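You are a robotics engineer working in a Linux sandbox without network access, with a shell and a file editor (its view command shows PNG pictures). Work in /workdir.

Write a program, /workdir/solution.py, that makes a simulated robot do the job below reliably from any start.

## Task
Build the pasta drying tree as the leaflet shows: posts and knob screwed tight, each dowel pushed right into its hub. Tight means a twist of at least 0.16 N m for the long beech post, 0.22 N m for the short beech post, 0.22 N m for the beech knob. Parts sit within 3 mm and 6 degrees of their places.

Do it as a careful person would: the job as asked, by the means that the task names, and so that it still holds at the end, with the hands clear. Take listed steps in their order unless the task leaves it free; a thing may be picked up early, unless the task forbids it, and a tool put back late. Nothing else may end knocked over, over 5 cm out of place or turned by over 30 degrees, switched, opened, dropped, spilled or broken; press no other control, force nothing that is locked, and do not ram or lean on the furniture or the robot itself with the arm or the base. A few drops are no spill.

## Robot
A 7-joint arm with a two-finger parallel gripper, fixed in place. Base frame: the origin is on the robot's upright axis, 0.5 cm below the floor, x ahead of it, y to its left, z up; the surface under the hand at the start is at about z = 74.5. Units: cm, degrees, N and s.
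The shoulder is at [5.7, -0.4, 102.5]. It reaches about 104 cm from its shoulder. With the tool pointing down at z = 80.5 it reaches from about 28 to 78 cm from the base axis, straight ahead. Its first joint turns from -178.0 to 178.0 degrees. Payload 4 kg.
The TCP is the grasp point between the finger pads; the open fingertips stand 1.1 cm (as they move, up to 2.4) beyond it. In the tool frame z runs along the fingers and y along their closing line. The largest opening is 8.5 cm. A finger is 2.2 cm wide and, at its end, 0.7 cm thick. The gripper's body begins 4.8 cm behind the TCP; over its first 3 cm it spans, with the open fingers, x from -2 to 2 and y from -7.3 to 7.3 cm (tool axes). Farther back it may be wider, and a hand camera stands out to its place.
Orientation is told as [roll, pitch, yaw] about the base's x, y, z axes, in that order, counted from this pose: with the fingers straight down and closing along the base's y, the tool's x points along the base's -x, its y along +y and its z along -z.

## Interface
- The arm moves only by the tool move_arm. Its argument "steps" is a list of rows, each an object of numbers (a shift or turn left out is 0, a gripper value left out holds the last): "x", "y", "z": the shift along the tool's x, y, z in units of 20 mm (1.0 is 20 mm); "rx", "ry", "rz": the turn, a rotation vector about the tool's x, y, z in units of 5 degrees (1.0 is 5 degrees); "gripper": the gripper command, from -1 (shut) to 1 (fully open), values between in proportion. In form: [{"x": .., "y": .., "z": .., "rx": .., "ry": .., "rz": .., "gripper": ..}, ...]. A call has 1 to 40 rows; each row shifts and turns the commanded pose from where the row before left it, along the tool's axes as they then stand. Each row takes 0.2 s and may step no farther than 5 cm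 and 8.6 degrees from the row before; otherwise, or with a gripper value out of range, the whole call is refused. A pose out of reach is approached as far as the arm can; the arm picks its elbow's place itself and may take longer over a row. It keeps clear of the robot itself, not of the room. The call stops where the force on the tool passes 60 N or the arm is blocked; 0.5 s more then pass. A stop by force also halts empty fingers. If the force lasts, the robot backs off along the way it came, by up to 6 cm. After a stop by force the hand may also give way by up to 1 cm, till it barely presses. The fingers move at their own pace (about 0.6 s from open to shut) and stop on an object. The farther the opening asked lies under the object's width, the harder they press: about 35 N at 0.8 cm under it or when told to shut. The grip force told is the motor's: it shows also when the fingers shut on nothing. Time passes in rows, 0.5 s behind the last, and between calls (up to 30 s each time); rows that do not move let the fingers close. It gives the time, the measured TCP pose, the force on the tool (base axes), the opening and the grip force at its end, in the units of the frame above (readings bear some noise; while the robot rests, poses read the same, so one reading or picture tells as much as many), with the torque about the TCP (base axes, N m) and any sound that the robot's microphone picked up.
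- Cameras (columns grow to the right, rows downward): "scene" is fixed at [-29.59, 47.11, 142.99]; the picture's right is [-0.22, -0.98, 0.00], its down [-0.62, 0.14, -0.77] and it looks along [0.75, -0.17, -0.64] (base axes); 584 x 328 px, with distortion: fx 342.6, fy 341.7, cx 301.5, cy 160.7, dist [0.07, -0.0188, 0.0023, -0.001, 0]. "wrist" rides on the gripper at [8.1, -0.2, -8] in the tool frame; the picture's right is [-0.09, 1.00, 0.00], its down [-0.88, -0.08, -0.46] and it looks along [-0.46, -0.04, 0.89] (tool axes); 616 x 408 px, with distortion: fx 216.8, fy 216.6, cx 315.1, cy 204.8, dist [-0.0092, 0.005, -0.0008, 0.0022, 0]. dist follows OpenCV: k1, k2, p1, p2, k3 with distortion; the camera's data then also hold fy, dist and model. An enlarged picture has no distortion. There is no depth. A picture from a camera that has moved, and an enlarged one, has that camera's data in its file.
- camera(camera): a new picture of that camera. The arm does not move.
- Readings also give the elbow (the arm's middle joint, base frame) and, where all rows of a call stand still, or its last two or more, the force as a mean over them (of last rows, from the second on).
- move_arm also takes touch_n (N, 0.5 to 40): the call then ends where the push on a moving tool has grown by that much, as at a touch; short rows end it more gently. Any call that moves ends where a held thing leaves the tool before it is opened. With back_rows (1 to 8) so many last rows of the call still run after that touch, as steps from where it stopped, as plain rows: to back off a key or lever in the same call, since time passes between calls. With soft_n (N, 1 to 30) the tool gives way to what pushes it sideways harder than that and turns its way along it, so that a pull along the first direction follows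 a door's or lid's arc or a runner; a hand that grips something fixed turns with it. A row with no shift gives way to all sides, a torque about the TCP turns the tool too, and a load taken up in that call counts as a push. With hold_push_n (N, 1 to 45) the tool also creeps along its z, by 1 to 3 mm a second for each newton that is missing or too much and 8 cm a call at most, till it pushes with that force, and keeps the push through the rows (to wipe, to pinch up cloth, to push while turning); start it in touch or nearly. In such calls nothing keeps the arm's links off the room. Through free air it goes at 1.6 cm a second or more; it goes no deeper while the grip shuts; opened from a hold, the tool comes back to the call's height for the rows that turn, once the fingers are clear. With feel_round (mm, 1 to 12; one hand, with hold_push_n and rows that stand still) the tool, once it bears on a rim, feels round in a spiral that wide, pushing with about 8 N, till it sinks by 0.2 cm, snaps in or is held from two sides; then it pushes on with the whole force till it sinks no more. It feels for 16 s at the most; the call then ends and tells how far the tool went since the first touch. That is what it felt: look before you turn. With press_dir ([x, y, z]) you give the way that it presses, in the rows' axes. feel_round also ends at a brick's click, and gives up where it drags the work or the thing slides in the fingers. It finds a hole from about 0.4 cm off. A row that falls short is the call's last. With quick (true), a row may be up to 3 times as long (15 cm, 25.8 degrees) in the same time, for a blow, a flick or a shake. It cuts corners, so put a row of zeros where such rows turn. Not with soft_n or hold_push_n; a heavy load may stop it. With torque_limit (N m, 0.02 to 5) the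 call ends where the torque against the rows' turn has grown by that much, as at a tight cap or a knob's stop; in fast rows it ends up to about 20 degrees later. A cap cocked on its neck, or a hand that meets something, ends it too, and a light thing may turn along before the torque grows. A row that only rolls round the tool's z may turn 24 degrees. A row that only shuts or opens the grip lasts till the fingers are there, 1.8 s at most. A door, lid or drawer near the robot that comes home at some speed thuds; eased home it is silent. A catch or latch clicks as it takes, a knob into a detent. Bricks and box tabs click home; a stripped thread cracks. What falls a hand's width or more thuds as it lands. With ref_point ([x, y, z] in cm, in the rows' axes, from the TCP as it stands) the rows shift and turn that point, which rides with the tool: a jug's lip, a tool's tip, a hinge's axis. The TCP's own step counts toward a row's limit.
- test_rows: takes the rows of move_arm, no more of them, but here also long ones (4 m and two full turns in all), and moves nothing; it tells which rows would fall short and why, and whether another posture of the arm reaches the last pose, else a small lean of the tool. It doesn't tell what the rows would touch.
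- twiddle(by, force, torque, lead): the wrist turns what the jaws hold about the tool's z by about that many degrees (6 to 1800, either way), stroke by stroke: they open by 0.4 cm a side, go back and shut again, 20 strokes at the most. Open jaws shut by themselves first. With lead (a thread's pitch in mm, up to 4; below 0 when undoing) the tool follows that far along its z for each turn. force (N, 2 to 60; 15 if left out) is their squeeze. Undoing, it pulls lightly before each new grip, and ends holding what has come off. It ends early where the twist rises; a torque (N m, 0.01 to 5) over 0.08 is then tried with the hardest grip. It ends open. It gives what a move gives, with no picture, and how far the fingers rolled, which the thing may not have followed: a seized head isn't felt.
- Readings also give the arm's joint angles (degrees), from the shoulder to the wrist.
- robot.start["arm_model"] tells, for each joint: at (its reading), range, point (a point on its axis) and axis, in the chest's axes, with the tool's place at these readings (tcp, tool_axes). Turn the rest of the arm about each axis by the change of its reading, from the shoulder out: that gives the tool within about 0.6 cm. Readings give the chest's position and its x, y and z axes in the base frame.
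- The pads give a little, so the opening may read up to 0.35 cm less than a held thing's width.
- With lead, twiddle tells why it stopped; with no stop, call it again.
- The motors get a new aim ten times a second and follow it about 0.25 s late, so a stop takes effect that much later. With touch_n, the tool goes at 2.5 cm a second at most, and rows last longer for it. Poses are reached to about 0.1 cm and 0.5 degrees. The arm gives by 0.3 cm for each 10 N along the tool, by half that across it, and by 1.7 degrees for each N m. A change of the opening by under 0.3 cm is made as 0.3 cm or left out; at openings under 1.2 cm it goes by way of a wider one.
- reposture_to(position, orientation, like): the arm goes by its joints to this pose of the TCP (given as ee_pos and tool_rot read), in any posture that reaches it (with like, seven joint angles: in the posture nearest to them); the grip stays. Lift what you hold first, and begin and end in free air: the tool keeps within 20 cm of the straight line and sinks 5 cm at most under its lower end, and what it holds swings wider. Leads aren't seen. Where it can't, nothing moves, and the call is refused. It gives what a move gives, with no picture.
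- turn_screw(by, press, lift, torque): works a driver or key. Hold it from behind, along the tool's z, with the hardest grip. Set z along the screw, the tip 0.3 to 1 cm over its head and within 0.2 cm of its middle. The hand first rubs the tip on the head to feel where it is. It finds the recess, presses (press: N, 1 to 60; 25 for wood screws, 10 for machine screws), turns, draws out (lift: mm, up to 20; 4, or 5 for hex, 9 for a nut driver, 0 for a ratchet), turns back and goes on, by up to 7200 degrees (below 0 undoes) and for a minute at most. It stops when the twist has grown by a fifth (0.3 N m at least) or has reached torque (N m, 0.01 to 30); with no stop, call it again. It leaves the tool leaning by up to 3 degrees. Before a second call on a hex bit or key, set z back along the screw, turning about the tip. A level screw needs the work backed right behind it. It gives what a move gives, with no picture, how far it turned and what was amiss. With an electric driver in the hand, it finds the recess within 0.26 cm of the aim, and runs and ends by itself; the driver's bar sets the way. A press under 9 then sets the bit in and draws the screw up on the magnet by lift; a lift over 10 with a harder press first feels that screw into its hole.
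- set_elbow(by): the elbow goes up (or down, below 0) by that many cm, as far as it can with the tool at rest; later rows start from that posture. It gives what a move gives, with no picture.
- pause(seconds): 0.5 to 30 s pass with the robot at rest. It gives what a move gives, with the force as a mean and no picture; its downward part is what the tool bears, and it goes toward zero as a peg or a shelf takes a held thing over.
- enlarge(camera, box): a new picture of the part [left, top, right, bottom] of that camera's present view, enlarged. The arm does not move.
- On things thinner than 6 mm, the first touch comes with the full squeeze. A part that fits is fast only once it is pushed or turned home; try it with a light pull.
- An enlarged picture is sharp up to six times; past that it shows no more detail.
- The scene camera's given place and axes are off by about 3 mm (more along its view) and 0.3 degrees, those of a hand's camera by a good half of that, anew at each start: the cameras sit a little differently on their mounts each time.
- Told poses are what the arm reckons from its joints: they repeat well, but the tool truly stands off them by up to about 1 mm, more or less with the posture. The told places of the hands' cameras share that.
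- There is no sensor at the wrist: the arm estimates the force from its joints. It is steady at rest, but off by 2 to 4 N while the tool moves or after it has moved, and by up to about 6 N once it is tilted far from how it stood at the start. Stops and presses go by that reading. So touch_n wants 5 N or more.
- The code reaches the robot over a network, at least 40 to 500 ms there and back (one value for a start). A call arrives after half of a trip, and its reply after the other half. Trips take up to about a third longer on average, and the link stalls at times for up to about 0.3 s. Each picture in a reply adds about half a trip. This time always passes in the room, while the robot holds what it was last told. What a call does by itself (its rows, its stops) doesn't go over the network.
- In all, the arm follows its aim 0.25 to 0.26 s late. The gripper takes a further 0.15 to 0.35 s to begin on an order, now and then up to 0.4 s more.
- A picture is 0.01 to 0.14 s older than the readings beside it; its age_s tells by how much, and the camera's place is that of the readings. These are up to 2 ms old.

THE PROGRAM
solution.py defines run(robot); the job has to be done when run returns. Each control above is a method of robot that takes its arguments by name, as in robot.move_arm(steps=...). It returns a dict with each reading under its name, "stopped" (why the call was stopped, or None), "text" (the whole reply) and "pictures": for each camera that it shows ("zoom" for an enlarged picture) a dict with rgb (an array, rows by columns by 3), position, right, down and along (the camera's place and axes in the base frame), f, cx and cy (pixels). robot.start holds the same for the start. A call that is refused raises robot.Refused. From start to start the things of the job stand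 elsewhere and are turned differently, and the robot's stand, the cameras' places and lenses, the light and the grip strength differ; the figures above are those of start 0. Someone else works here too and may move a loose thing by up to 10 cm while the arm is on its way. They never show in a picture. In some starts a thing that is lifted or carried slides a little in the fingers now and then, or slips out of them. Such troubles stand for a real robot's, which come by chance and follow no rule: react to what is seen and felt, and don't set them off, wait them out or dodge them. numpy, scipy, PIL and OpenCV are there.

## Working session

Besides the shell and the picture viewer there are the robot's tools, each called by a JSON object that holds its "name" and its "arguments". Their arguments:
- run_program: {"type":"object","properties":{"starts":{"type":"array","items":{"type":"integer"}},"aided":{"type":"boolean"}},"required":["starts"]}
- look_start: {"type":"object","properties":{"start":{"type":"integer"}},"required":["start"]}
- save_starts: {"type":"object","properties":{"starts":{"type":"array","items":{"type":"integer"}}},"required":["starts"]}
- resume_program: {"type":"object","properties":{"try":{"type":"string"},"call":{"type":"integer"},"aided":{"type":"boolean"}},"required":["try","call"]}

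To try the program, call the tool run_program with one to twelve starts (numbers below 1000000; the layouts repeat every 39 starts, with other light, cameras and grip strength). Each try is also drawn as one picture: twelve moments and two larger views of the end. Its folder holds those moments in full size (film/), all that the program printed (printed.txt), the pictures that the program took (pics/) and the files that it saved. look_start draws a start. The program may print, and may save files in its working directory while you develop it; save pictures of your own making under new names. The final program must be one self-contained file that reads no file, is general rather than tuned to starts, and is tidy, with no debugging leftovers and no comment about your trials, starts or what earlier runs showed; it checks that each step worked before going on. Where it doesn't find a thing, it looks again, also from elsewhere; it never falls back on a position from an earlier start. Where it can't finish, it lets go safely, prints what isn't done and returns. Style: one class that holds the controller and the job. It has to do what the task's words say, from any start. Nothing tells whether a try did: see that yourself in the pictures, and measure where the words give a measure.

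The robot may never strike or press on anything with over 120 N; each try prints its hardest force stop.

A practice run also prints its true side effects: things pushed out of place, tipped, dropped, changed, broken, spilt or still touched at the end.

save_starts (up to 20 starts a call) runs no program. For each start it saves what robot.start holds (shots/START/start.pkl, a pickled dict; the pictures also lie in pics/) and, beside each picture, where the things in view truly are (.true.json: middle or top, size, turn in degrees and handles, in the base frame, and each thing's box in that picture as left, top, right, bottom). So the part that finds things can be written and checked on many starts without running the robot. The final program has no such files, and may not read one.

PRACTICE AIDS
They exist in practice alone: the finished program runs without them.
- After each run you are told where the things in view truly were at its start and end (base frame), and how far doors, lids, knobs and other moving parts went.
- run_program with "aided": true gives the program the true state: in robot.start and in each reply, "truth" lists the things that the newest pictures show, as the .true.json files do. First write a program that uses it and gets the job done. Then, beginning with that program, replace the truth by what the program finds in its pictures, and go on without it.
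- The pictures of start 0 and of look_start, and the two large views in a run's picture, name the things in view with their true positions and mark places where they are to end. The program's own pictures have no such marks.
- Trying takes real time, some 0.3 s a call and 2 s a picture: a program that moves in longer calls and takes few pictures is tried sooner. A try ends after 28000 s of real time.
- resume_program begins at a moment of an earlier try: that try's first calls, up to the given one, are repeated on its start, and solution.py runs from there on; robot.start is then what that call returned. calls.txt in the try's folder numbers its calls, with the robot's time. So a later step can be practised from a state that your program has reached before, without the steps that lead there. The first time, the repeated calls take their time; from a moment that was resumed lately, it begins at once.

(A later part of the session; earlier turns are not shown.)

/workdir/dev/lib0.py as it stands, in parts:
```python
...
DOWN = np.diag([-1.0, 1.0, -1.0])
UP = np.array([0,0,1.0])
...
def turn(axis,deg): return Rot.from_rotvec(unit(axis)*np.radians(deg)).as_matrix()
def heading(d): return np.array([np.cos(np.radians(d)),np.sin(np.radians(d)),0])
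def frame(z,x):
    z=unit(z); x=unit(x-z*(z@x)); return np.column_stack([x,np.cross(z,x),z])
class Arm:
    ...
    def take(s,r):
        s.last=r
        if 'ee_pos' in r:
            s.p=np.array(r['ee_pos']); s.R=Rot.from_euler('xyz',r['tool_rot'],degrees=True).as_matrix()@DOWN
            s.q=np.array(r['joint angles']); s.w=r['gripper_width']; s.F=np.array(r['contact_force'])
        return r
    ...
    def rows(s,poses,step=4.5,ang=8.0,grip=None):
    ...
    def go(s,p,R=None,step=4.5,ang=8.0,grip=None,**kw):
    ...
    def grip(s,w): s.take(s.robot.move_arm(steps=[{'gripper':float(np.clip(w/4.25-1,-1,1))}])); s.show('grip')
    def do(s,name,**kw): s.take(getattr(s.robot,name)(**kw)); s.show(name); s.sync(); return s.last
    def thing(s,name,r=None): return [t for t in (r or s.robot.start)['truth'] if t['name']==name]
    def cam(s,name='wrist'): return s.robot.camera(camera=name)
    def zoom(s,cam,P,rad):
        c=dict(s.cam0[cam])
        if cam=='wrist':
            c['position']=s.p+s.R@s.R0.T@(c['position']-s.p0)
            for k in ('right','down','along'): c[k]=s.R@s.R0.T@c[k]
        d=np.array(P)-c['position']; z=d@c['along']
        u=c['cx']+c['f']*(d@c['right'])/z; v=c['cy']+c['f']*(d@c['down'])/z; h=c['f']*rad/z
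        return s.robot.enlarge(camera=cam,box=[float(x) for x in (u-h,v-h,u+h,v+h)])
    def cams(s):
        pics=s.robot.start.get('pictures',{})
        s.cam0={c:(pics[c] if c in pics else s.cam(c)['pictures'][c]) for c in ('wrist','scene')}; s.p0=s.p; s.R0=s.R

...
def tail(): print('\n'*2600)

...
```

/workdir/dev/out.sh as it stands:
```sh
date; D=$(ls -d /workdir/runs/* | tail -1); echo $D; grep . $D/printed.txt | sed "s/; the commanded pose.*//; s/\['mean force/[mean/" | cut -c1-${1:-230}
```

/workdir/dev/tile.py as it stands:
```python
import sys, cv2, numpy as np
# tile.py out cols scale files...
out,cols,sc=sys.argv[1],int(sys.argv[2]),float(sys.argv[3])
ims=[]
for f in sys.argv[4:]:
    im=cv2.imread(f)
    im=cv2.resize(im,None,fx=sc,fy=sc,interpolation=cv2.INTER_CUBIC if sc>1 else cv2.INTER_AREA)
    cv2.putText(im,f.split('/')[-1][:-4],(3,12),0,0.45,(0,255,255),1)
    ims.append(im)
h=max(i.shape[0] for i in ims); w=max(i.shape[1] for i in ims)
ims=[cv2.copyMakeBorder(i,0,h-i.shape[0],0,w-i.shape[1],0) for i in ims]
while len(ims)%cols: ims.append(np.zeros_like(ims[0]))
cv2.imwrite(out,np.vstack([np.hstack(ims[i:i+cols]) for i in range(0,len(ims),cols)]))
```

{"name": "resume_program", "arguments": {"try": "012_start5", "call": 174, "aided": true}}

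```text
start 5: the program ran to its end; ended at 520 s after 57 calls; force stops 0; side effects: none; picture: runs/013_start5/film.png
truly, at the start (base frame, cm): marble base middle [52.0, -4.9, 75.7], turned -88.0 degrees; green hub middle [42.7, -15.9, 75.4], turned -150.0 degrees; short dowel middle [48.7, 37.5, 75.9], turned -77.0 degrees; short dowel middle [49.5, 34.3, 75.9], turned -77.0 degrees; short dowel middle [50.2, 31.3, 75.9], turned -77.0 degrees; short dowel middle [50.9, 28.4, 75.9], turned -77.0 degrees; short dowel middle [51.6, 25.4, 75.9], turned -77.0 degrees; red hub middle [30.7, 13.4, 75.4], turned 98.0 degrees; long dowel middle [37.5, -32.7, 75.9], turned -102.0 degrees; long dowel middle [36.8, -35.7, 75.9], turned -102.0 degrees; long dowel middle [36.2, -38.7, 75.9], turned -102.0 degrees; long dowel middle [35.5, -41.7, 75.9], turned -102.0 degrees; long dowel middle [34.9, -44.7, 75.9], turned -102.0 degrees; long dowel middle [34.2, -47.9, 75.9], turned -102.0 degrees; long beech post middle [53.6, -24.5, 75.7], turned -20.0 degrees; short beech post middle [52.6, 10.8, 75.7], turned -19.0 degrees
truly, at the end (base frame, cm): marble base middle [51.7, -4.5, 75.7], turned -90.0 degrees; green hub middle [51.7, -4.5, 89.5], turned -153.0 degrees; short dowel middle [48.7, 37.5, 75.9], turned -77.0 degrees; short dowel middle [49.5, 34.3, 75.9], turned -77.0 degrees; short dowel middle [50.2, 31.3, 75.9], turned -77.0 degrees; short dowel middle [50.9, 28.4, 75.9], turned -77.0 degrees; short dowel middle [51.6, 25.4, 75.9], turned -77.0 degrees; red hub middle [51.7, -4.5, 99.4], turned -3.0 degrees; long dowel middle [56.1, -13.6, 97.7], turned -152.0 degrees; long dowel middle [36.8, -35.9, 75.9], turned -102.0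 degrees; long dowel middle [36.2, -38.7, 75.9], turned -102.0 degrees; long dowel middle [35.5, -41.7, 75.9], turned -102.0 degrees; long dowel middle [34.9, -44.7, 75.9], turned -102.0 degrees; long dowel middle [34.2, -47.9, 75.9], turned -102.0 degrees; long beech post middle [51.7, -4.5, 84.0], turned -167.0 degrees; short beech post middle [51.7, -4.5, 96.2], turned -60.0 degrees
```

```bash
cd /workdir; sh dev/out.sh 300 | grep "^K\|UTC";  sh dev/out.sh 150 | tail -26 | sed 's/ t [0-9.]* p \[[^]]*\]//; s/ w .*//'; P=$(ls -d runs/* | tail -1)/pics; python3 dev/tile.py view/a.png 4 0.7 $(ls $P/*.png | tail -18 | sed -n '2,7p;12p;18p')
```

```text
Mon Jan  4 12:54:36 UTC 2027
K [-60.0, -4.0, -90.0] [-0.25, 0.07, -0.1] [0.3, -0.2, -151.6]
K [-60.0, -4.0, -90.0] [-0.32, 0.06, 0.04] [0.3, -0.2, -158.8]
K [-60.0, -4.0, -90.0] [-0.34, -0.21, 0.01] [0.4, 0.2, -166.0]
K [-60.0, -4.0, -90.0] [-0.25, -0.21, 0.0] [0.3, 0.1, -172.9]
K [-60.0, -4.0, -90.0] [-0.46, 0.06, 0.02] [0.4, 0.1, -179.7]
K [-0.44, 0.06, 0.03] [0.4, 0.1, -179.7]
go err [ 0.18  0.07 -0.1 ] [-0.1, 0.0, 116.2] F [-1.3, 0.1, -0.6] M [-0.05, -0.17, 0.02]
    [([51.7, -4.5, 99.4], -4.0, 0), ([51.7, -4.5, 75.7], -90.0, 0), ([57.3, -15.7, 99.2], -154.0, 90)]
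go err [ 0.08 -0.   -0.08] [-0.1, -0.1, 116.2] F [-1.5, 0.3, -2.2] M [-0.27, -0.25, -0.11]
    [([51.7, -4.5, 99.4], -4.0, 0), ([51.7, -4.5, 75.7], -90.0, 0), ([56.5, -14.1, 99.3], -154.0, 90)]
go err [ 0.08 -0.02 -0.02] [-0.1, -0.1, 116.1] F [-0.5, -0.5, -1.4] M [-0.15, -0.15, -0.1]
    [([51.6, -4.4, 99.4], -4.0, 0), ([51.7, -4.5, 75.7], -90.0, 0), ([56.3, -13.9, 99.3], -154.0, 90)]
go err [ 0.11 -0.11  0.02] [-0.2, -0.1, 116.1] F [0.9, -2.4, -0.1] M [-0.06, -0.14, -0.13]
    [([51.6, -4.4, 99.4], -3.0, 0), ([51.7, -4.5, 75.7], -90.0, 0), ([56.2, -13.7, 99.3], -154.0, 90)]
go err [ 0.09 -0.18  0.1 ] [-0.2, -0.1, 116.1] F [1.7, -3.6, 1.9] M [-0.06, 0.09, -0.1]
    [([51.5, -4.2, 99.4], -3.0, 1), ([51.7, -4.5, 75.7], -90.0, 1), ([56.1, -13.5, 99.4], -154.0, 90)]
go err [ 0.06 -0.13  0.21] [-0.2, -0.2, 116.2] F [2.4, -4.3, 2.1] M [0.03, 0.19, -0.06]
    [([51.4, -3.9, 99.5], -3.0, 1), ([51.7, -4.5, 75.8], -90.0, 1), ([55.9, -13.2, 99.5], -154.0, 90)]
go err [ 0.05 -0.17  0.15] [-0.2, -0.2, 116.2] F [1.2, -4.5, 2.4] M [0.09, 0.05, -0.07]
    [([51.2, -3.7, 99.6], -3.0, 2), ([51.7, -4.5, 75.9], -90.0, 2), ([55.8, -12.9, 99.5], -154.0, 89)]
go err [ 0.06 -0.2   0.2 ] [-0.2, -0.2, 116.2] F [1.4, -4.0, 3.1] M [0.04, -0.01, -0.1]
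    [([51.1, -3.5, 99.6], -3.0, 2), ([51.6, -4.4, 75.9], -90.0, 2), ([55.7, -12.7, 99.5], -154.0, 89)]
go err [ 0.04 -0.16  0.11] [-0.1, -0.2, 116.2] F [-0.1, -4.1, 1.6] M [0.0, -0.16, -0.01]
    [([50.9, -3.2, 99.7], -3.0, 3), ([51.6, -4.4, 76.0], -90.0, 3), ([55.5, -12.4, 99.4], -153.0, 87)]
go err [-0.   -0.1   0.14] [-0.1, -0.2, 116.2] F [0.4, -3.9, 2.6] M [-0.02, -0.1, -0.03]
    [([50.8, -2.9, 99.7], -3.0, 4), ([51.6, -4.4, 76.1], -90.0, 4), ([55.3, -12.1, 99.4], -153.0, 86)]
go err [ 0.01 -0.1   0.12] [-0.2, -0.1, 116.2] F [1.4, -4.1, 2.8] M [0.03, 0.09, -0.03]
    [([50.6, -2.6, 99.8], -2.0, 4), ([51.6, -4.4, 76.2], -90.0, 5), ([55.2, -11.8, 99.4], -153.0, 86)]
grip [-0.1, 0.1, 116.1] F [-1.8, 1.0, -0.4] M [-0.21, -0.22, -0.05]
    [([51.7, -4.5, 99.4], -3.0, 3), ([51.7, -4.5, 75.7], -90.0, 0), ([56.1, -13.6, 97.7], -152.0, 78)]
go err [-0.01  0.16  0.  ] [-0.2, 0.2, 116.1] F [-1.6, 0.5, -0.7] M [-0.22, -0.28, -0.11]
    [([51.7, -4.5, 99.4], -3.0, 3), ([51.7, -4.5, 75.7], -90.0, 0), ([56.1, -13.6, 97.7], -152.0, 78)]
```

View /workdir/view/a.png

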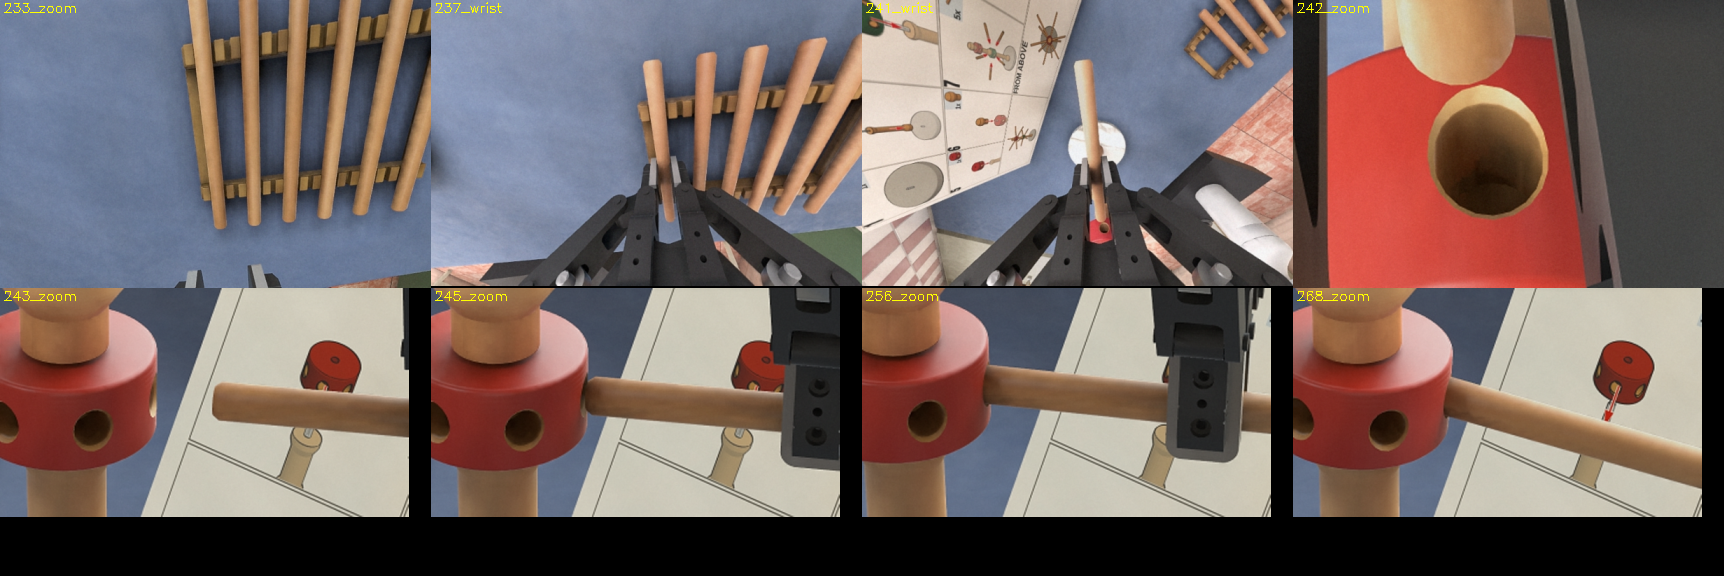

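```bash
cd /workdir
grep -o "heard[^']*" runs/01[123]_start5/printed.txt; grep -n "t 3[12][0-9]\.[0-9] p" runs/011_start5/printed.txt | cut -c1-150; grep " 3[12][0-9]\.[0-9] s" runs/011_start5/calls.txt | tr '\n' ';'; P=runs/011_start5/pics; ls $P/*zoom.png | tail -6;  python3 dev/tile.py view/a.png 3 1 $(ls $P/*zoom.png | tail -6)
```

```text
67:go err [ 0.05 -0.08 -0.07] t 311.6 p [32.62, -16.6, 84.9] [-0.2, -0.1, 179.8] F [-0.8, -0.5, -1.0] M [-0.07, -0.1, -0.12] w 6.99 0.0 q [-79  38 -67
68:go err [ 0.12 -0.06 -0.06] t 313.8 p [32.69, -16.58, 76.91] [-0.2, 0.0, 179.8] F [-1.7, 0.2, -1.4] M [-0.16, -0.2, -0.13] w 6.99 0.0 q [-68  46 -52
69:grip t 316.1 p [32.68, -16.61, 76.97] [-0.1, 0.0, 179.8] F [-1.8, 0.4, -1.2] M [-0.22, -0.23, -0.13] w 3.96 36.5 q [-68  45 -52 130  65  38 -34]  [
70:go err [ 0.13 -0.08 -0.13] t 319.6 p [32.7, -16.6, 107.82] [-0.1, 0.0, 179.8] F [-1.5, 0.2, -0.2] M [-0.17, -0.15, -0.14] w 3.96 36.4 q [-102   24 
71:go err [ 0.   -0.04 -0.07] t 322.1 p [51.6, -4.74, 107.02] [-0.1, 0.1, 179.8] F [-1.0, -0.1, 0.0] M [-0.21, -0.12, 0.0] w 3.96 36.8 q [-43  34 -68 
72:go err [ 0.04  0.06 -0.14] t 325.9 p [51.64, -4.64, 104.95] [0.1, 0.1, -89.9] F [-1.1, -0.7, -0.4] M [0.07, -0.26, -0.08] w 3.96 36.9 q [-46  47 -8
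73:go err [0.04 0.1  1.48] t 328.3 p [51.64, -4.6, 104.57] [0.1, 0.1, -89.9] F [-1.6, 0.6, -1.1] M [-0.16, -0.26, -0.12] w 3.96 37.0 q [-46  48 -90  7
122 311.6 s move_arm;123 311.8 s enlarge;124 313.8 s move_arm;125 314.0 s enlarge;126 316.1 s move_arm;127 316.3 s enlarge;128 316.6 s enlarge;129 319.6 s move_arm;130 322.1 s move_arm;131 325.9 s move_arm;132 328.3 s move_arm;133 328.5 s enlarge;runs/011_start5/pics/146_zoom.png
runs/011_start5/pics/149_zoom.png
runs/011_start5/pics/151_zoom.png
runs/011_start5/pics/152_zoom.png
runs/011_start5/pics/157_zoom.png
runs/011_start5/pics/190_zoom.png
```

View /workdir/view/a.png

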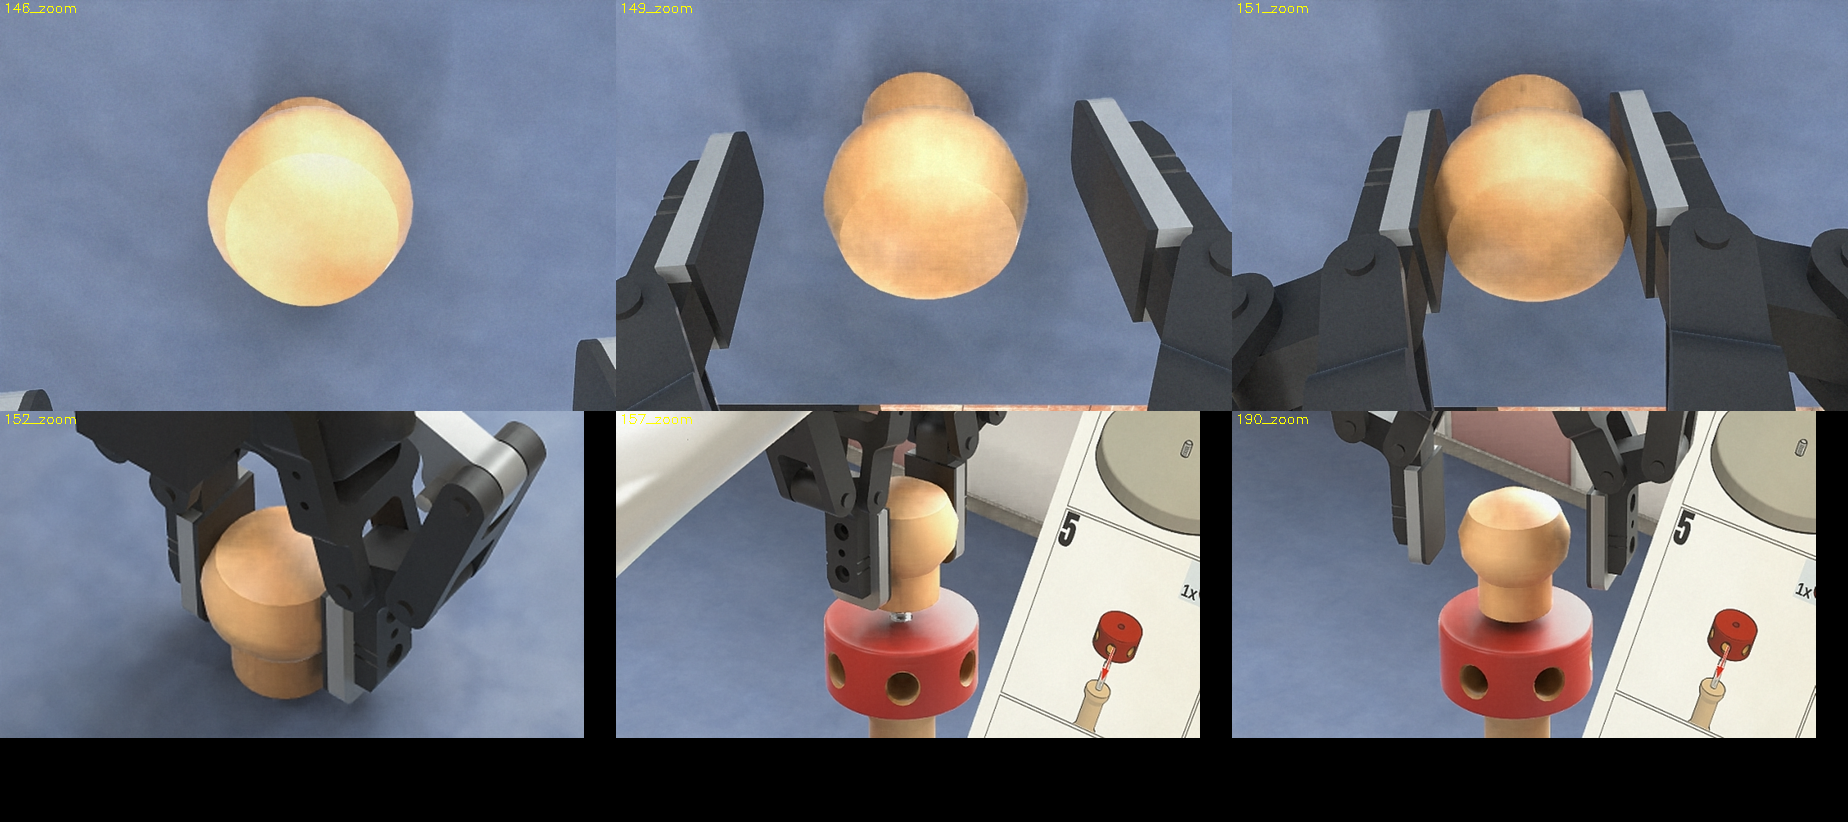

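```bash
cd /workdir; cat > dev/e7.py <<'E'
def run(robot):
    a=Arm(robot); a.cams(); S=0.959; Z=73.97
    Rf=turn(UP,180)@DOWN
    a.go([51.68,-4.51,110],turn(UP,100)@DOWN); a.go([51.68,-4.51,110],turn(UP,215)@DOWN); a.go([51.68,-4.51,104.1],step=2)
    for i in range(4):
        r=a.do('twiddle',by=360,force=25,torque=0.33,lead=1.25)
        s=a.zoom('scene',a.p-3*UP,3); print([(t['centre'],t['yaw']) for n in ('short beech post','red hub','marble base') for t in a.thing(n,s)])
        if r['stopped']: break
    a.go(a.cp+7*UP)
    a.do('reposture_to',position=[51.58,-4.68,112],orientation=[0,0,180],like=[-6,20,0,70,0,90,6])
    tail()
E
cat dev/lib0.py dev/e7.py > solution.py
```

```text
(no output)
```

{"name": "resume_program", "arguments": {"try": "012_start5", "call": 174, "aided": true}}

```text
start 5: the program ran to its end; ended at 525 s after 11 calls; force stops 0; side effects: none; picture: runs/014_start5/film.png
truly, at the start (base frame, cm): marble base middle [52.0, -4.9, 75.7], turned -88.0 degrees; green hub middle [42.7, -15.9, 75.4], turned -150.0 degrees; short dowel middle [48.7, 37.5, 75.9], turned -77.0 degrees; short dowel middle [49.5, 34.3, 75.9], turned -77.0 degrees; short dowel middle [50.2, 31.3, 75.9], turned -77.0 degrees; short dowel middle [50.9, 28.4, 75.9], turned -77.0 degrees; short dowel middle [51.6, 25.4, 75.9], turned -77.0 degrees; red hub middle [30.7, 13.4, 75.4], turned 98.0 degrees; long dowel middle [37.5, -32.7, 75.9], turned -102.0 degrees; long dowel middle [36.8, -35.7, 75.9], turned -102.0 degrees; long dowel middle [36.2, -38.7, 75.9], turned -102.0 degrees; long dowel middle [35.5, -41.7, 75.9], turned -102.0 degrees; long dowel middle [34.9, -44.7, 75.9], turned -102.0 degrees; long dowel middle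 [34.2, -47.9, 75.9], turned -102.0 degrees; long beech post middle [53.6, -24.5, 75.7], turned -20.0 degrees; short beech post middle [52.6, 10.8, 75.7], turned -19.0 degrees
truly, at the end (base frame, cm): marble base middle [51.7, -4.5, 75.7], turned -90.0 degrees; green hub middle [51.8, -4.5, 89.5], turned -159.0 degrees; short dowel middle [48.7, 37.5, 75.9], turned -77.0 degrees; short dowel middle [49.5, 34.3, 75.9], turned -77.0 degrees; short dowel middle [50.2, 31.3, 75.9], turned -77.0 degrees; short dowel middle [50.9, 28.4, 75.9], turned -77.0 degrees; short dowel middle [51.6, 25.4, 75.9], turned -77.0 degrees; red hub middle [51.7, -4.5, 99.4], turned -27.0 degrees; long dowel middle [37.5, -32.7, 75.9], turned -102.0 degrees; long dowel middle [36.8, -35.7, 75.9], turned -102.0 degrees; long dowel middle [36.2, -38.7, 75.9], turned -102.0 degrees; long dowel middle [35.5, -41.7, 75.9], turned -102.0 degrees; long dowel middle [34.9, -44.7, 75.9], turned -102.0 degrees; long dowel middle [34.2, -47.9, 75.9], turned -102.0 degrees; long beech post middle [51.7, -4.5, 84.0], turned -173.0 degrees; short beech post middle [51.7, -4.5, 96.2], turned -83.0 degrees
```

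```bash
cd /workdir; sh dev/out.sh 330 | grep -v "^go"; tail -1 $(ls -d runs/* | tail -1)/calls.txt
```

```text
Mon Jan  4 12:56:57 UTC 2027
/workdir/runs/014_start5
twiddle t 490.8 p [51.67, -4.5, 103.92] [0.2, 0.0, 35.2] F [-1.5, 0.2, -0.6] M [-0.06, -0.21, -0.07] w 5.73 0.1 q [  25   25   48   82  -19   81 -122]  [mean: [-1.5, 0.21, -0.36]', 'fingers rolled: 360.0', 'strokes: 3'] 
[([51.7, -4.5, 96.2], -60.0), ([51.7, -4.5, 99.4], -5.0), ([51.7, -4.5, 75.7], -90.0)]
twiddle t 518.5 p [51.68, -4.47, 103.98] [0.1, -0.5, 116.2] F [-1.0, 1.3, -0.7] M [-0.25, -0.09, 0.01] w 5.75 0.0 q [ 11  22  25  82 -10  79 -49] the twist at the wrist rose to the torque asked for [mean: [-0.99, 1.15, -0.59]', 'fingers rolled: 142.0', 'strokes: 3', 'stopped: the twist at the wrist rose to the torque asked for']
[([51.7, -4.5, 96.2], -83.0), ([51.7, -4.5, 99.4], -27.0), ([51.7, -4.5, 75.7], -90.0)]
reposture_to t 524.4 p [51.67, -4.63, 111.91] [-0.1, 0.0, 180.0] F [-0.2, 0.7, -0.7] M [-0.31, -0.2, -0.07] w 5.75 0.0 q [-4 20  2 68 -1 92  7]   
185 524.4 s reposture_to
```

```bash
cd /workdir
cat > dev/e8.py <<'E'
def run(robot):
    a=Arm(robot); a.cams(); S=0.959; Z=73.97
    a.show=lambda t='':None
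    def tr(tag):
        r=a.cam('scene'); h=a.thing('red hub',r)[0]
        d=min(a.thing('long dowel',r),key=lambda t:np.linalg.norm(H+9*o-t['centre']))
        print(tag,'depth %.2f'%(10.73-np.linalg.norm(np.subtract(d['centre'],h['centre']))),'tilt',h['tilt'],d['tilt'],'hub moved %.1f'%((H-h['centre'])@o),'F',(a.F@frame(UP,o)).round(1),'M',(np.array(a.last['moment'])@frame(UP,o)),a.thing('marble base',r)[0]['centre'])
    def about(P,Q,shift=0,**kw):
        n=max(1,int(np.ceil(np.degrees(np.linalg.norm(Rot.from_matrix(Q).as_rotvec()))/kw.get('ang',8))))
        q=Rot.from_rotvec(Rot.from_matrix(Q).as_rotvec()/n).as_matrix(); poses=[]; p,R=a.cp,a.cR
        for i in range(n):
            p=P+q@(p-P)+shift/n; P=P+shift/n; R=q@R; poses.append((p,R))
        a.take(robot.move_arm(steps=a.rows(poses,ang=8.5))); a.cp,a.cR=p,R
    for k,(c,az,mode) in enumerate((((37.5,-32.7),-87,'twist'),((36.8,-35.7),-27,'down'),((36.2,-38.7),33,'wiggle'))):
        r=a.cam('scene'); h=a.thing('red hub',r)[0]; H=np.array(h['centre']); H[2]=99.37
        az=az+(h['yaw']-az+30)%60-30
        c=min(a.thing('long dowel',r),key=lambda t:np.linalg.norm(np.subtract(t['centre'][:2],c)))['centre']
        u=heading(-12); R=frame(-UP,u); off=2.6; g=np.array(c)-off*u
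        a.go(g+33*UP,R,grip=2.4); a.go(g+4*UP); a.go(g+1.0*UP,step=1); a.grip(0)
        a.go(g+4*UP,step=1)
        a.go(g+36*UP,step=2)
        o=heading(az); R=frame(-UP,o)
        p=H+o*(2.83+7.9-off)+1.05*UP
        a.go(p+1*o+10*UP,R); a.go(p+1*o,R,step=2); 
        a.go(p+0.2*o,step=0.5); tr(mode)
        a.go(p-0.9*o,step=0.1); tr('in')
        if mode=='twist':
            for ang in (15,-30,30,-30,30,-15):
                about(a.cp+1.0*a.cR[:,2],turn(o,ang),-o*abs(ang)/100); tr('tw %d'%ang)
        if mode=='down':
            for i in range(6):
                a.go(a.cp-0.25*o-0.12*UP,step=0.1); tr('down')
        if mode=='wiggle':
            for ang in (2,-4,4,-4,4,-2):
                about(H+2.3*o,turn(UP,ang),-o*abs(ang)*0.075,ang=1); tr('wg %d'%ang)
        r=a.cam('scene'); m=(H-a.thing('red hub',r)[0]['centre'])@o
        a.go(a.cp+m*o,step=0.1); tr('back')
        a.grip(3); tr('open')
        a.go(a.cp+10*UP)
    tail()
E
cat dev/lib0.py dev/e8.py > solution.py
```

```text
(no output)
```

{"name": "resume_program", "arguments": {"try": "014_start5", "call": 185, "aided": true}}

```text
start 5: the program ran to its end; ended at 650 s after 95 calls; force stops 0; side effects: none; picture: runs/015_start5/film.png
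truly, at the start (base frame, cm): marble base middle [52.0, -4.9, 75.7], turned -88.0 degrees; green hub middle [42.7, -15.9, 75.4], turned -150.0 degrees; short dowel middle [48.7, 37.5, 75.9], turned -77.0 degrees; short dowel middle [49.5, 34.3, 75.9], turned -77.0 degrees; short dowel middle [50.2, 31.3, 75.9], turned -77.0 degrees; short dowel middle [50.9, 28.4, 75.9], turned -77.0 degrees; short dowel middle [51.6, 25.4, 75.9], turned -77.0 degrees; red hub middle [30.7, 13.4, 75.4], turned 98.0 degrees; long dowel middle [37.5, -32.7, 75.9], turned -102.0 degrees; long dowel middle [36.8, -35.7, 75.9], turned -102.0 degrees; long dowel middle [36.2, -38.7, 75.9], turned -102.0 degrees; long dowel middle [35.5, -41.7, 75.9], turned -102.0 degrees; long dowel middle [34.9, -44.7, 75.9], turned -102.0 degrees; long dowel middle [34.2, -47.9, 75.9], turned -102.0 degrees; long beech post middle [53.6, -24.5, 75.7], turned -20.0 degrees; short beech post middle [52.6, 10.8, 75.7], turned -19.0 degrees
truly, at the end (base frame, cm): marble base middle [51.7, -4.5, 75.7], turned -89.0 degrees; green hub middle [51.8, -4.4, 89.5], turned -159.0 degrees; short dowel middle [48.7, 37.5, 75.9], turned -77.0 degrees; short dowel middle [49.5, 34.3, 75.9], turned -77.0 degrees; short dowel middle [50.2, 31.3, 75.9], turned -77.0 degrees; short dowel middle [50.9, 28.4, 75.9], turned -77.0 degrees; short dowel middle [51.6, 25.4, 75.9], turned -77.0 degrees; red hub middle [51.7, -4.4, 99.4], turned -26.0 degrees; long dowel middle [52.2, -14.1, 99.4], turned -178.0 degrees; long dowel middle [60.8, -9.0, 98.5], turned -116.0 degrees; long dowel middle [60.1, 1.0, 99.2], turned -57.0 degrees; long dowel middle [35.5, -42.0, 75.9], turned -102.0 degrees; long dowel middle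 [34.9, -45.1, 75.9], turned -102.0 degrees; long dowel middle [34.2, -48.1, 75.9], turned -102.0 degrees; long beech post middle [51.7, -4.5, 84.0], turned -172.0 degrees; short beech post middle [51.7, -4.5, 96.2], turned -82.0 degrees
```

```bash
cd /workdir; sh dev/out.sh 200
```

```text
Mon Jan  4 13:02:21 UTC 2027
/workdir/runs/015_start5
twist depth -0.38 tilt 0 88 hub moved 0.0 F [ 0.2  0.1 -1. ] M [ 0.04 -0.24 -0.14] [51.7, -4.5, 75.7]
in depth 0.12 tilt 1 88 hub moved 0.4 F [ 2.6 -0.2  2. ] M [ 0.14 -0.43 -0.14] [51.7, -4.5, 75.8]
tw 15 depth 0.52 tilt 1 88 hub moved 0.3 F [ 1.9 -0.4 -3.4] M [ 0.19 -0.44 -0.09] [51.7, -4.5, 75.7]
tw -30 depth 0.62 tilt 1 89 hub moved 0.4 F [3.  0.  0.5] M [ 0.   -0.34  0.04] [51.7, -4.5, 75.8]
tw 30 depth 0.81 tilt 1 89 hub moved 0.5 F [ 3.4 -0.3 -1.1] M [ 0.07 -0.26 -0.18] [51.8, -4.5, 75.8]
tw -30 depth 0.82 tilt 2 89 hub moved 0.8 F [ 3.6 -1.6  1.6] M [ 0.11 -0.27 -0.06] [51.7, -4.5, 75.8]
tw 30 depth 0.82 tilt 2 90 hub moved 1.0 F [ 3.4 -0.7  0.7] M [-0.03 -0.42 -0.1 ] [51.8, -4.4, 75.9]
tw -15 depth 0.91 tilt 3 91 hub moved 1.2 F [ 3.5 -1.9  0.2] M [ 0.23 -0.22 -0.08] [51.7, -4.4, 76.0]
back depth 1.02 tilt 0 91 hub moved 0.2 F [ 0.4  1.4 -3.1] M [ 0.08 -0.5  -0.1 ] [51.7, -4.5, 75.7]
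open depth 1.03 tilt 0 90 hub moved -0.0 F [ 0.4 -0.   0.4] M [-0.1  -0.14 -0.05] [51.7, -4.5, 75.7]
down depth -0.27 tilt 0 90 hub moved 0.0 F [-1.1 -0.5  0.2] M [-0.01 -0.3  -0.16] [51.7, -4.5, 75.7]
in depth 0.44 tilt 1 91 hub moved 0.3 F [ 1.7 -0.3 -2.3] M [-0.01 -0.47 -0.12] [51.7, -4.5, 75.7]
down depth 0.40 tilt 1 91 hub moved 0.4 F [ 2.9 -1.  -0.3] M [ 0.1  -0.35 -0.09] [51.7, -4.5, 75.7]
down depth 0.53 tilt 1 91 hub moved 0.5 F [4.  0.8 1.2] M [-0.15 -0.18 -0.14] [51.7, -4.5, 75.8]
down depth 0.53 tilt 2 90 hub moved 0.8 F [3.5 0.6 4. ] M [-0.16 -0.24 -0.11] [51.7, -4.5, 75.8]
down depth 0.53 tilt 2 87 hub moved 1.1 F [4.4 0.1 4.3] M [-0.13 -0.   -0.03] [51.7, -4.5, 75.9]
down depth 0.53 tilt 3 86 hub moved 1.3 F [ 3.7 -1.   4.1] M [ 0.   -0.04 -0.03] [51.7, -4.5, 76.0]
down depth 0.52 tilt 3 84 hub moved 1.4 F [4.8 0.8 4.4] M [-0.24  0.07  0.01] [51.7, -4.5, 76.0]
back depth 0.59 tilt 0 84 hub moved 0.1 F [ 2.   1.4 -2.8] M [-0.27 -0.22 -0.08] [51.7, -4.5, 75.7]
open depth 0.50 tilt 0 84 hub moved 0.1 F [-1.2 -0.1  0. ] M [-0.09 -0.22 -0.1 ] [51.7, -4.5, 75.7]
wiggle depth -0.15 tilt 0 90 hub moved 0.0 F [0.5 0.4 0.4] M [-0.19  0.15 -0.08] [51.7, -4.5, 75.7]
in depth 0.47 tilt 1 90 hub moved 0.3 F [3.9 1.3 0.1] M [-0.33  0.01  0.  ] [51.7, -4.5, 75.7]
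wg 2 depth 0.52 tilt 1 90 hub moved 0.4 F [ 4.3  0.3 -0.4] M [-0.17  0.01 -0.04] [51.7, -4.5, 75.8]
wg -4 depth 0.54 tilt 2 90 hub moved 0.6 F [4.  0.9 2.1] M [-0.38  0.09 -0.04] [51.7, -4.5, 75.8]
wg 4 depth 0.60 tilt 2 90 hub moved 0.9 F [3.8 0.7 3.3] M [-0.21  0.02  0.01] [51.7, -4.5, 75.9]
wg -4 depth 0.71 tilt 3 90 hub moved 1.1 F [4.2 0.  3.8] M [-0.24  0.13 -0.09] [51.6, -4.5, 76.0]
wg 4 depth 0.66 tilt 3 89 hub moved 1.5 F [5.2 0.1 3.2] M [-0.19  0.23 -0.06] [51.6, -4.5, 76.1]
wg -2 depth 0.69 tilt 4 88 hub moved 1.6 F [5.9 1.5 3.7] M [-0.31  0.26 -0.09] [51.6, -4.5, 76.1]
back depth 0.69 tilt 1 88 hub moved 0.1 F [ 1.4  1.5 -3.1] M [-0.28 -0.19 -0.1 ] [51.7, -4.5, 75.7]
open depth 0.74 tilt 0 89 hub moved -0.1 F [-0.7  1.8 -1.8] M [-0.47 -0.06 -0.04] [51.7, -4.5, 75.7]
```

```bash
cd /workdir; python3 - <<'E'
s=open('dev/e8.py').read()
s=s[:s.index("    for k,(c,az,mode)")]+'''
    for k,(c,az,amp,rate) in enumerate((((37.5,-32.7),-87,20,8),((36.8,-35.7),-27,30,4))):
        r=a.cam('scene'); h=a.thing('red hub',r)[0]; H=np.array(h['centre']); H[2]=99.37
        az=az+(h['yaw']-az+30)%60-30
        c=min(a.thing('long dowel',r),key=lambda t:np.linalg.norm(np.subtract(t['centre'][:2],c)))['centre']
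        u=heading(-12); R=frame(-UP,u); off=1.0; g=np.array(c)-off*u
        a.go(g+33*UP,R,grip=2.4); a.go(g+4*UP); a.go(g+1.0*UP,step=1); a.grip(0)
        a.go(g+4*UP,step=1)
        a.go(g+36*UP,step=2)
        o=heading(az); R=frame(-UP,o)
        p=H+o*(2.83+7.9-off)+1.1*UP
        a.go(p+1*o+10*UP,R); a.go(p+1*o,R,step=2); 
        a.go(p+0.2*o,step=0.5); tr('start')
        a.go(p-0.9*o,step=0.1); tr('in')
        for ang in [amp]+[-2*amp,2*amp]*4+[-amp]:
            r=a.cam('scene'); m=(H-a.thing('red hub',r)[0]['centre'])@o
            about(a.cp+1.0*a.cR[:,2],turn(o,ang),-o*max(0.45-m,0),ang=rate); tr('tw %d'%ang)
        r=a.cam('scene'); m=(H-a.thing('red hub',r)[0]['centre'])@o
        a.go(a.cp+m*o,step=0.1); tr('back')
        a.grip(3); tr('open')
        a.go(a.cp+10*UP)
    tail()
'''
open('dev/e9.py','w').write(s)
E
cat dev/lib0.py dev/e9.py > solution.py
```

```text
(no output)
```

{"name": "resume_program", "arguments": {"try": "014_start5", "call": 185, "aided": true}}

```text
start 5: the program ran to its end; ended at 646 s after 100 calls; force stops 0; side effects: none; picture: runs/016_start5/film.png
truly, at the start (base frame, cm): marble base middle [52.0, -4.9, 75.7], turned -88.0 degrees; green hub middle [42.7, -15.9, 75.4], turned -150.0 degrees; short dowel middle [48.7, 37.5, 75.9], turned -77.0 degrees; short dowel middle [49.5, 34.3, 75.9], turned -77.0 degrees; short dowel middle [50.2, 31.3, 75.9], turned -77.0 degrees; short dowel middle [50.9, 28.4, 75.9], turned -77.0 degrees; short dowel middle [51.6, 25.4, 75.9], turned -77.0 degrees; red hub middle [30.7, 13.4, 75.4], turned 98.0 degrees; long dowel middle [37.5, -32.7, 75.9], turned -102.0 degrees; long dowel middle [36.8, -35.7, 75.9], turned -102.0 degrees;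 long dowel middle [36.2, -38.7, 75.9], turned -102.0 degrees; long dowel middle [35.5, -41.7, 75.9], turned -102.0 degrees; long dowel middle [34.9, -44.7, 75.9], turned -102.0 degrees; long dowel middle [34.2, -47.9, 75.9], turned -102.0 degrees; long beech post middle [53.6, -24.5, 75.7], turned -20.0 degrees; short beech post middle [52.6, 10.8, 75.7], turned -19.0 degrees
truly, at the end (base frame, cm): marble base middle [51.7, -4.5, 75.7], turned -90.0 degrees; green hub middle [51.8, -4.5, 89.5], turned -159.0 degrees; short dowel middle [48.7, 37.5, 75.9], turned -77.0 degrees; short dowel middle [49.5, 34.3, 75.9], turned -77.0 degrees; short dowel middle [50.2, 31.3, 75.9], turned -77.0 degrees; short dowel middle [50.9, 28.4, 75.9], turned -77.0 degrees; short dowel middle [51.6, 25.4, 75.9], turned -77.0 degrees; red hub middle [51.7, -4.5, 99.4], turned -27.0 degrees; long dowel middle [52.2, -13.5, 99.3], turned -177.0 degrees; long dowel middle [59.8, -8.4, 99.5], turned -116.0 degrees; long dowel middle [36.1, -39.0, 75.9], turned -102.0 degrees; long dowel middle [35.5, -41.8, 75.9], turned -102.0 degrees; long dowel middle [34.9, -44.8, 75.9], turned -102.0 degrees; long dowel middle [34.2, -48.0, 75.9], turned -102.0 degrees; long beech post middle [51.7, -4.5, 84.0], turned -172.0 degrees; short beech post middle [51.7, -4.5, 96.2], turned -82.0 degrees
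```

```bash
cd /workdir; sh dev/out.sh 100
```

```text
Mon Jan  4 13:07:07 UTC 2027
/workdir/runs/016_start5
start depth -0.28 tilt 0 90 hub moved 0.0 F [-0.3 -0.6 -0.9] M [ 0.11 -0.3  -0.13] [51.7, -4.5, 75.7
in depth 0.42 tilt 0 91 hub moved 0.2 F [ 2.3 -0.1  0.4] M [ 0.13 -0.5  -0.18] [51.7, -4.5, 75.7]
tw 20 depth 0.72 tilt 0 91 hub moved 0.2 F [ 3.2 -1.5 -0.4] M [ 0.21 -0.35 -0.31] [51.7, -4.5, 75.7]
tw -40 depth 0.82 tilt 1 91 hub moved 0.3 F [ 4.2 -1.1  0. ] M [ 0.1  -0.07 -0.06] [51.7, -4.5, 75.7
tw 40 depth 1.02 tilt 0 91 hub moved 0.2 F [ 1.5 -1.7 -1. ] M [ 0.18 -0.49 -0.07] [51.7, -4.5, 75.7]
tw -40 depth 1.21 tilt 1 91 hub moved 0.3 F [ 3.5 -1.5 -0.5] M [ 0.12 -0.21  0.11] [51.7, -4.5, 75.7
tw 40 depth 1.42 tilt 0 90 hub moved 0.2 F [ 1.6 -0.7 -2.8] M [ 0.13 -0.54 -0.09] [51.7, -4.5, 75.7]
tw -40 depth 1.61 tilt 1 91 hub moved 0.3 F [ 3.7 -0.8 -1.4] M [ 0.06 -0.2  -0.06] [51.7, -4.5, 75.7
tw 40 depth 1.72 tilt 1 90 hub moved 0.3 F [ 2.6 -1.7 -1.5] M [ 0.25 -0.39 -0.15] [51.7, -4.5, 75.7]
tw -40 depth 1.72 tilt 1 91 hub moved 0.5 F [ 4.4 -2.6 -0.6] M [ 0.19  0.04 -0.15] [51.7, -4.5, 75.8
tw 40 depth 1.72 tilt 1 90 hub moved 0.5 F [ 3.3  0.  -0.5] M [-0.11 -0.25 -0.12] [51.8, -4.5, 75.8]
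tw -20 depth 1.62 tilt 1 91 hub moved 0.5 F [ 3.6 -0.5 -0.9] M [ 0.17 -0.16 -0.14] [51.8, -4.5, 75.8
back depth 1.62 tilt 0 90 hub moved 0.2 F [ 1.5 -0.2 -2. ] M [ 0.19 -0.13 -0.19] [51.8, -4.5, 75.7]
open depth 1.62 tilt 0 90 hub moved 0.1 F [-0.5 -0.6 -0.3] M [ 0.14 -0.12 -0.21] [51.8, -4.5, 75.7]
start depth -0.18 tilt 0 90 hub moved 0.0 F [-0.8 -0.6 -0.4] M [ 0.07 -0.13 -0.02] [51.8, -4.5, 75.7
in depth 0.35 tilt 1 90 hub moved 0.3 F [ 3.3 -0.2 -0.5] M [-0.17 -0.22 -0.01] [51.8, -4.5, 75.7]
tw 30 depth 0.71 tilt 0 90 hub moved 0.2 F [ 1.6  1.2 -1.7] M [-0.22 -0.37 -0.07] [51.8, -4.5, 75.7]
tw -60 depth 0.94 tilt 0 90 hub moved 0.2 F [ 2.2  1.9 -1.6] M [-0.17 -0.15 -0.08] [51.8, -4.5, 75.7
tw 60 depth 1.34 tilt 0 90 hub moved 0.1 F [ 1.1  1.  -3.4] M [-0.14 -0.6  -0.17] [51.8, -4.5, 75.7]
tw -60 depth 1.47 tilt 1 91 hub moved 0.3 F [ 3.2  1.  -1.3] M [-0.1 -0.2 -0.2] [51.8, -4.5, 75.7]
tw 60 depth 1.79 tilt 0 91 hub moved 0.1 F [ 1.8  1.1 -1.8] M [-0.28 -0.22 -0.03] [51.8, -4.4, 75.7]
tw -60 depth 1.74 tilt 1 91 hub moved 0.4 F [2.2 0.2 0. ] M [-0.12 -0.15 -0.11] [51.7, -4.5, 75.8]
tw 60 depth 1.69 tilt 1 91 hub moved 0.4 F [ 2.5 -0.7 -0.1] M [-0.08 -0.22 -0.02] [51.7, -4.4, 75.7]
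tw -60 depth 1.70 tilt 1 91 hub moved 0.4 F [ 2.3  0.9 -1. ] M [-0.12 -0.17 -0.06] [51.7, -4.5, 75.8
tw 60 depth 1.79 tilt 1 91 hub moved 0.4 F [ 1.3  0.4 -2.7] M [-0.37 -0.25 -0.08] [51.8, -4.4, 75.8]
tw -30 depth 1.69 tilt 1 91 hub moved 0.5 F [ 2.9 -0.3 -0.6] M [-0.05 -0.11 -0.07] [51.7, -4.5, 75.8
back depth 1.70 tilt 0 91 hub moved 0.1 F [ 0.6  0.3 -3.5] M [-0.18 -0.2  -0.06] [51.7, -4.5, 75.7]
open depth 1.74 tilt 0 91 hub moved 0.0 F [-1.2  0.3 -0.3] M [-0.17 -0.2  -0.06] [51.7, -4.5, 75.7]
```

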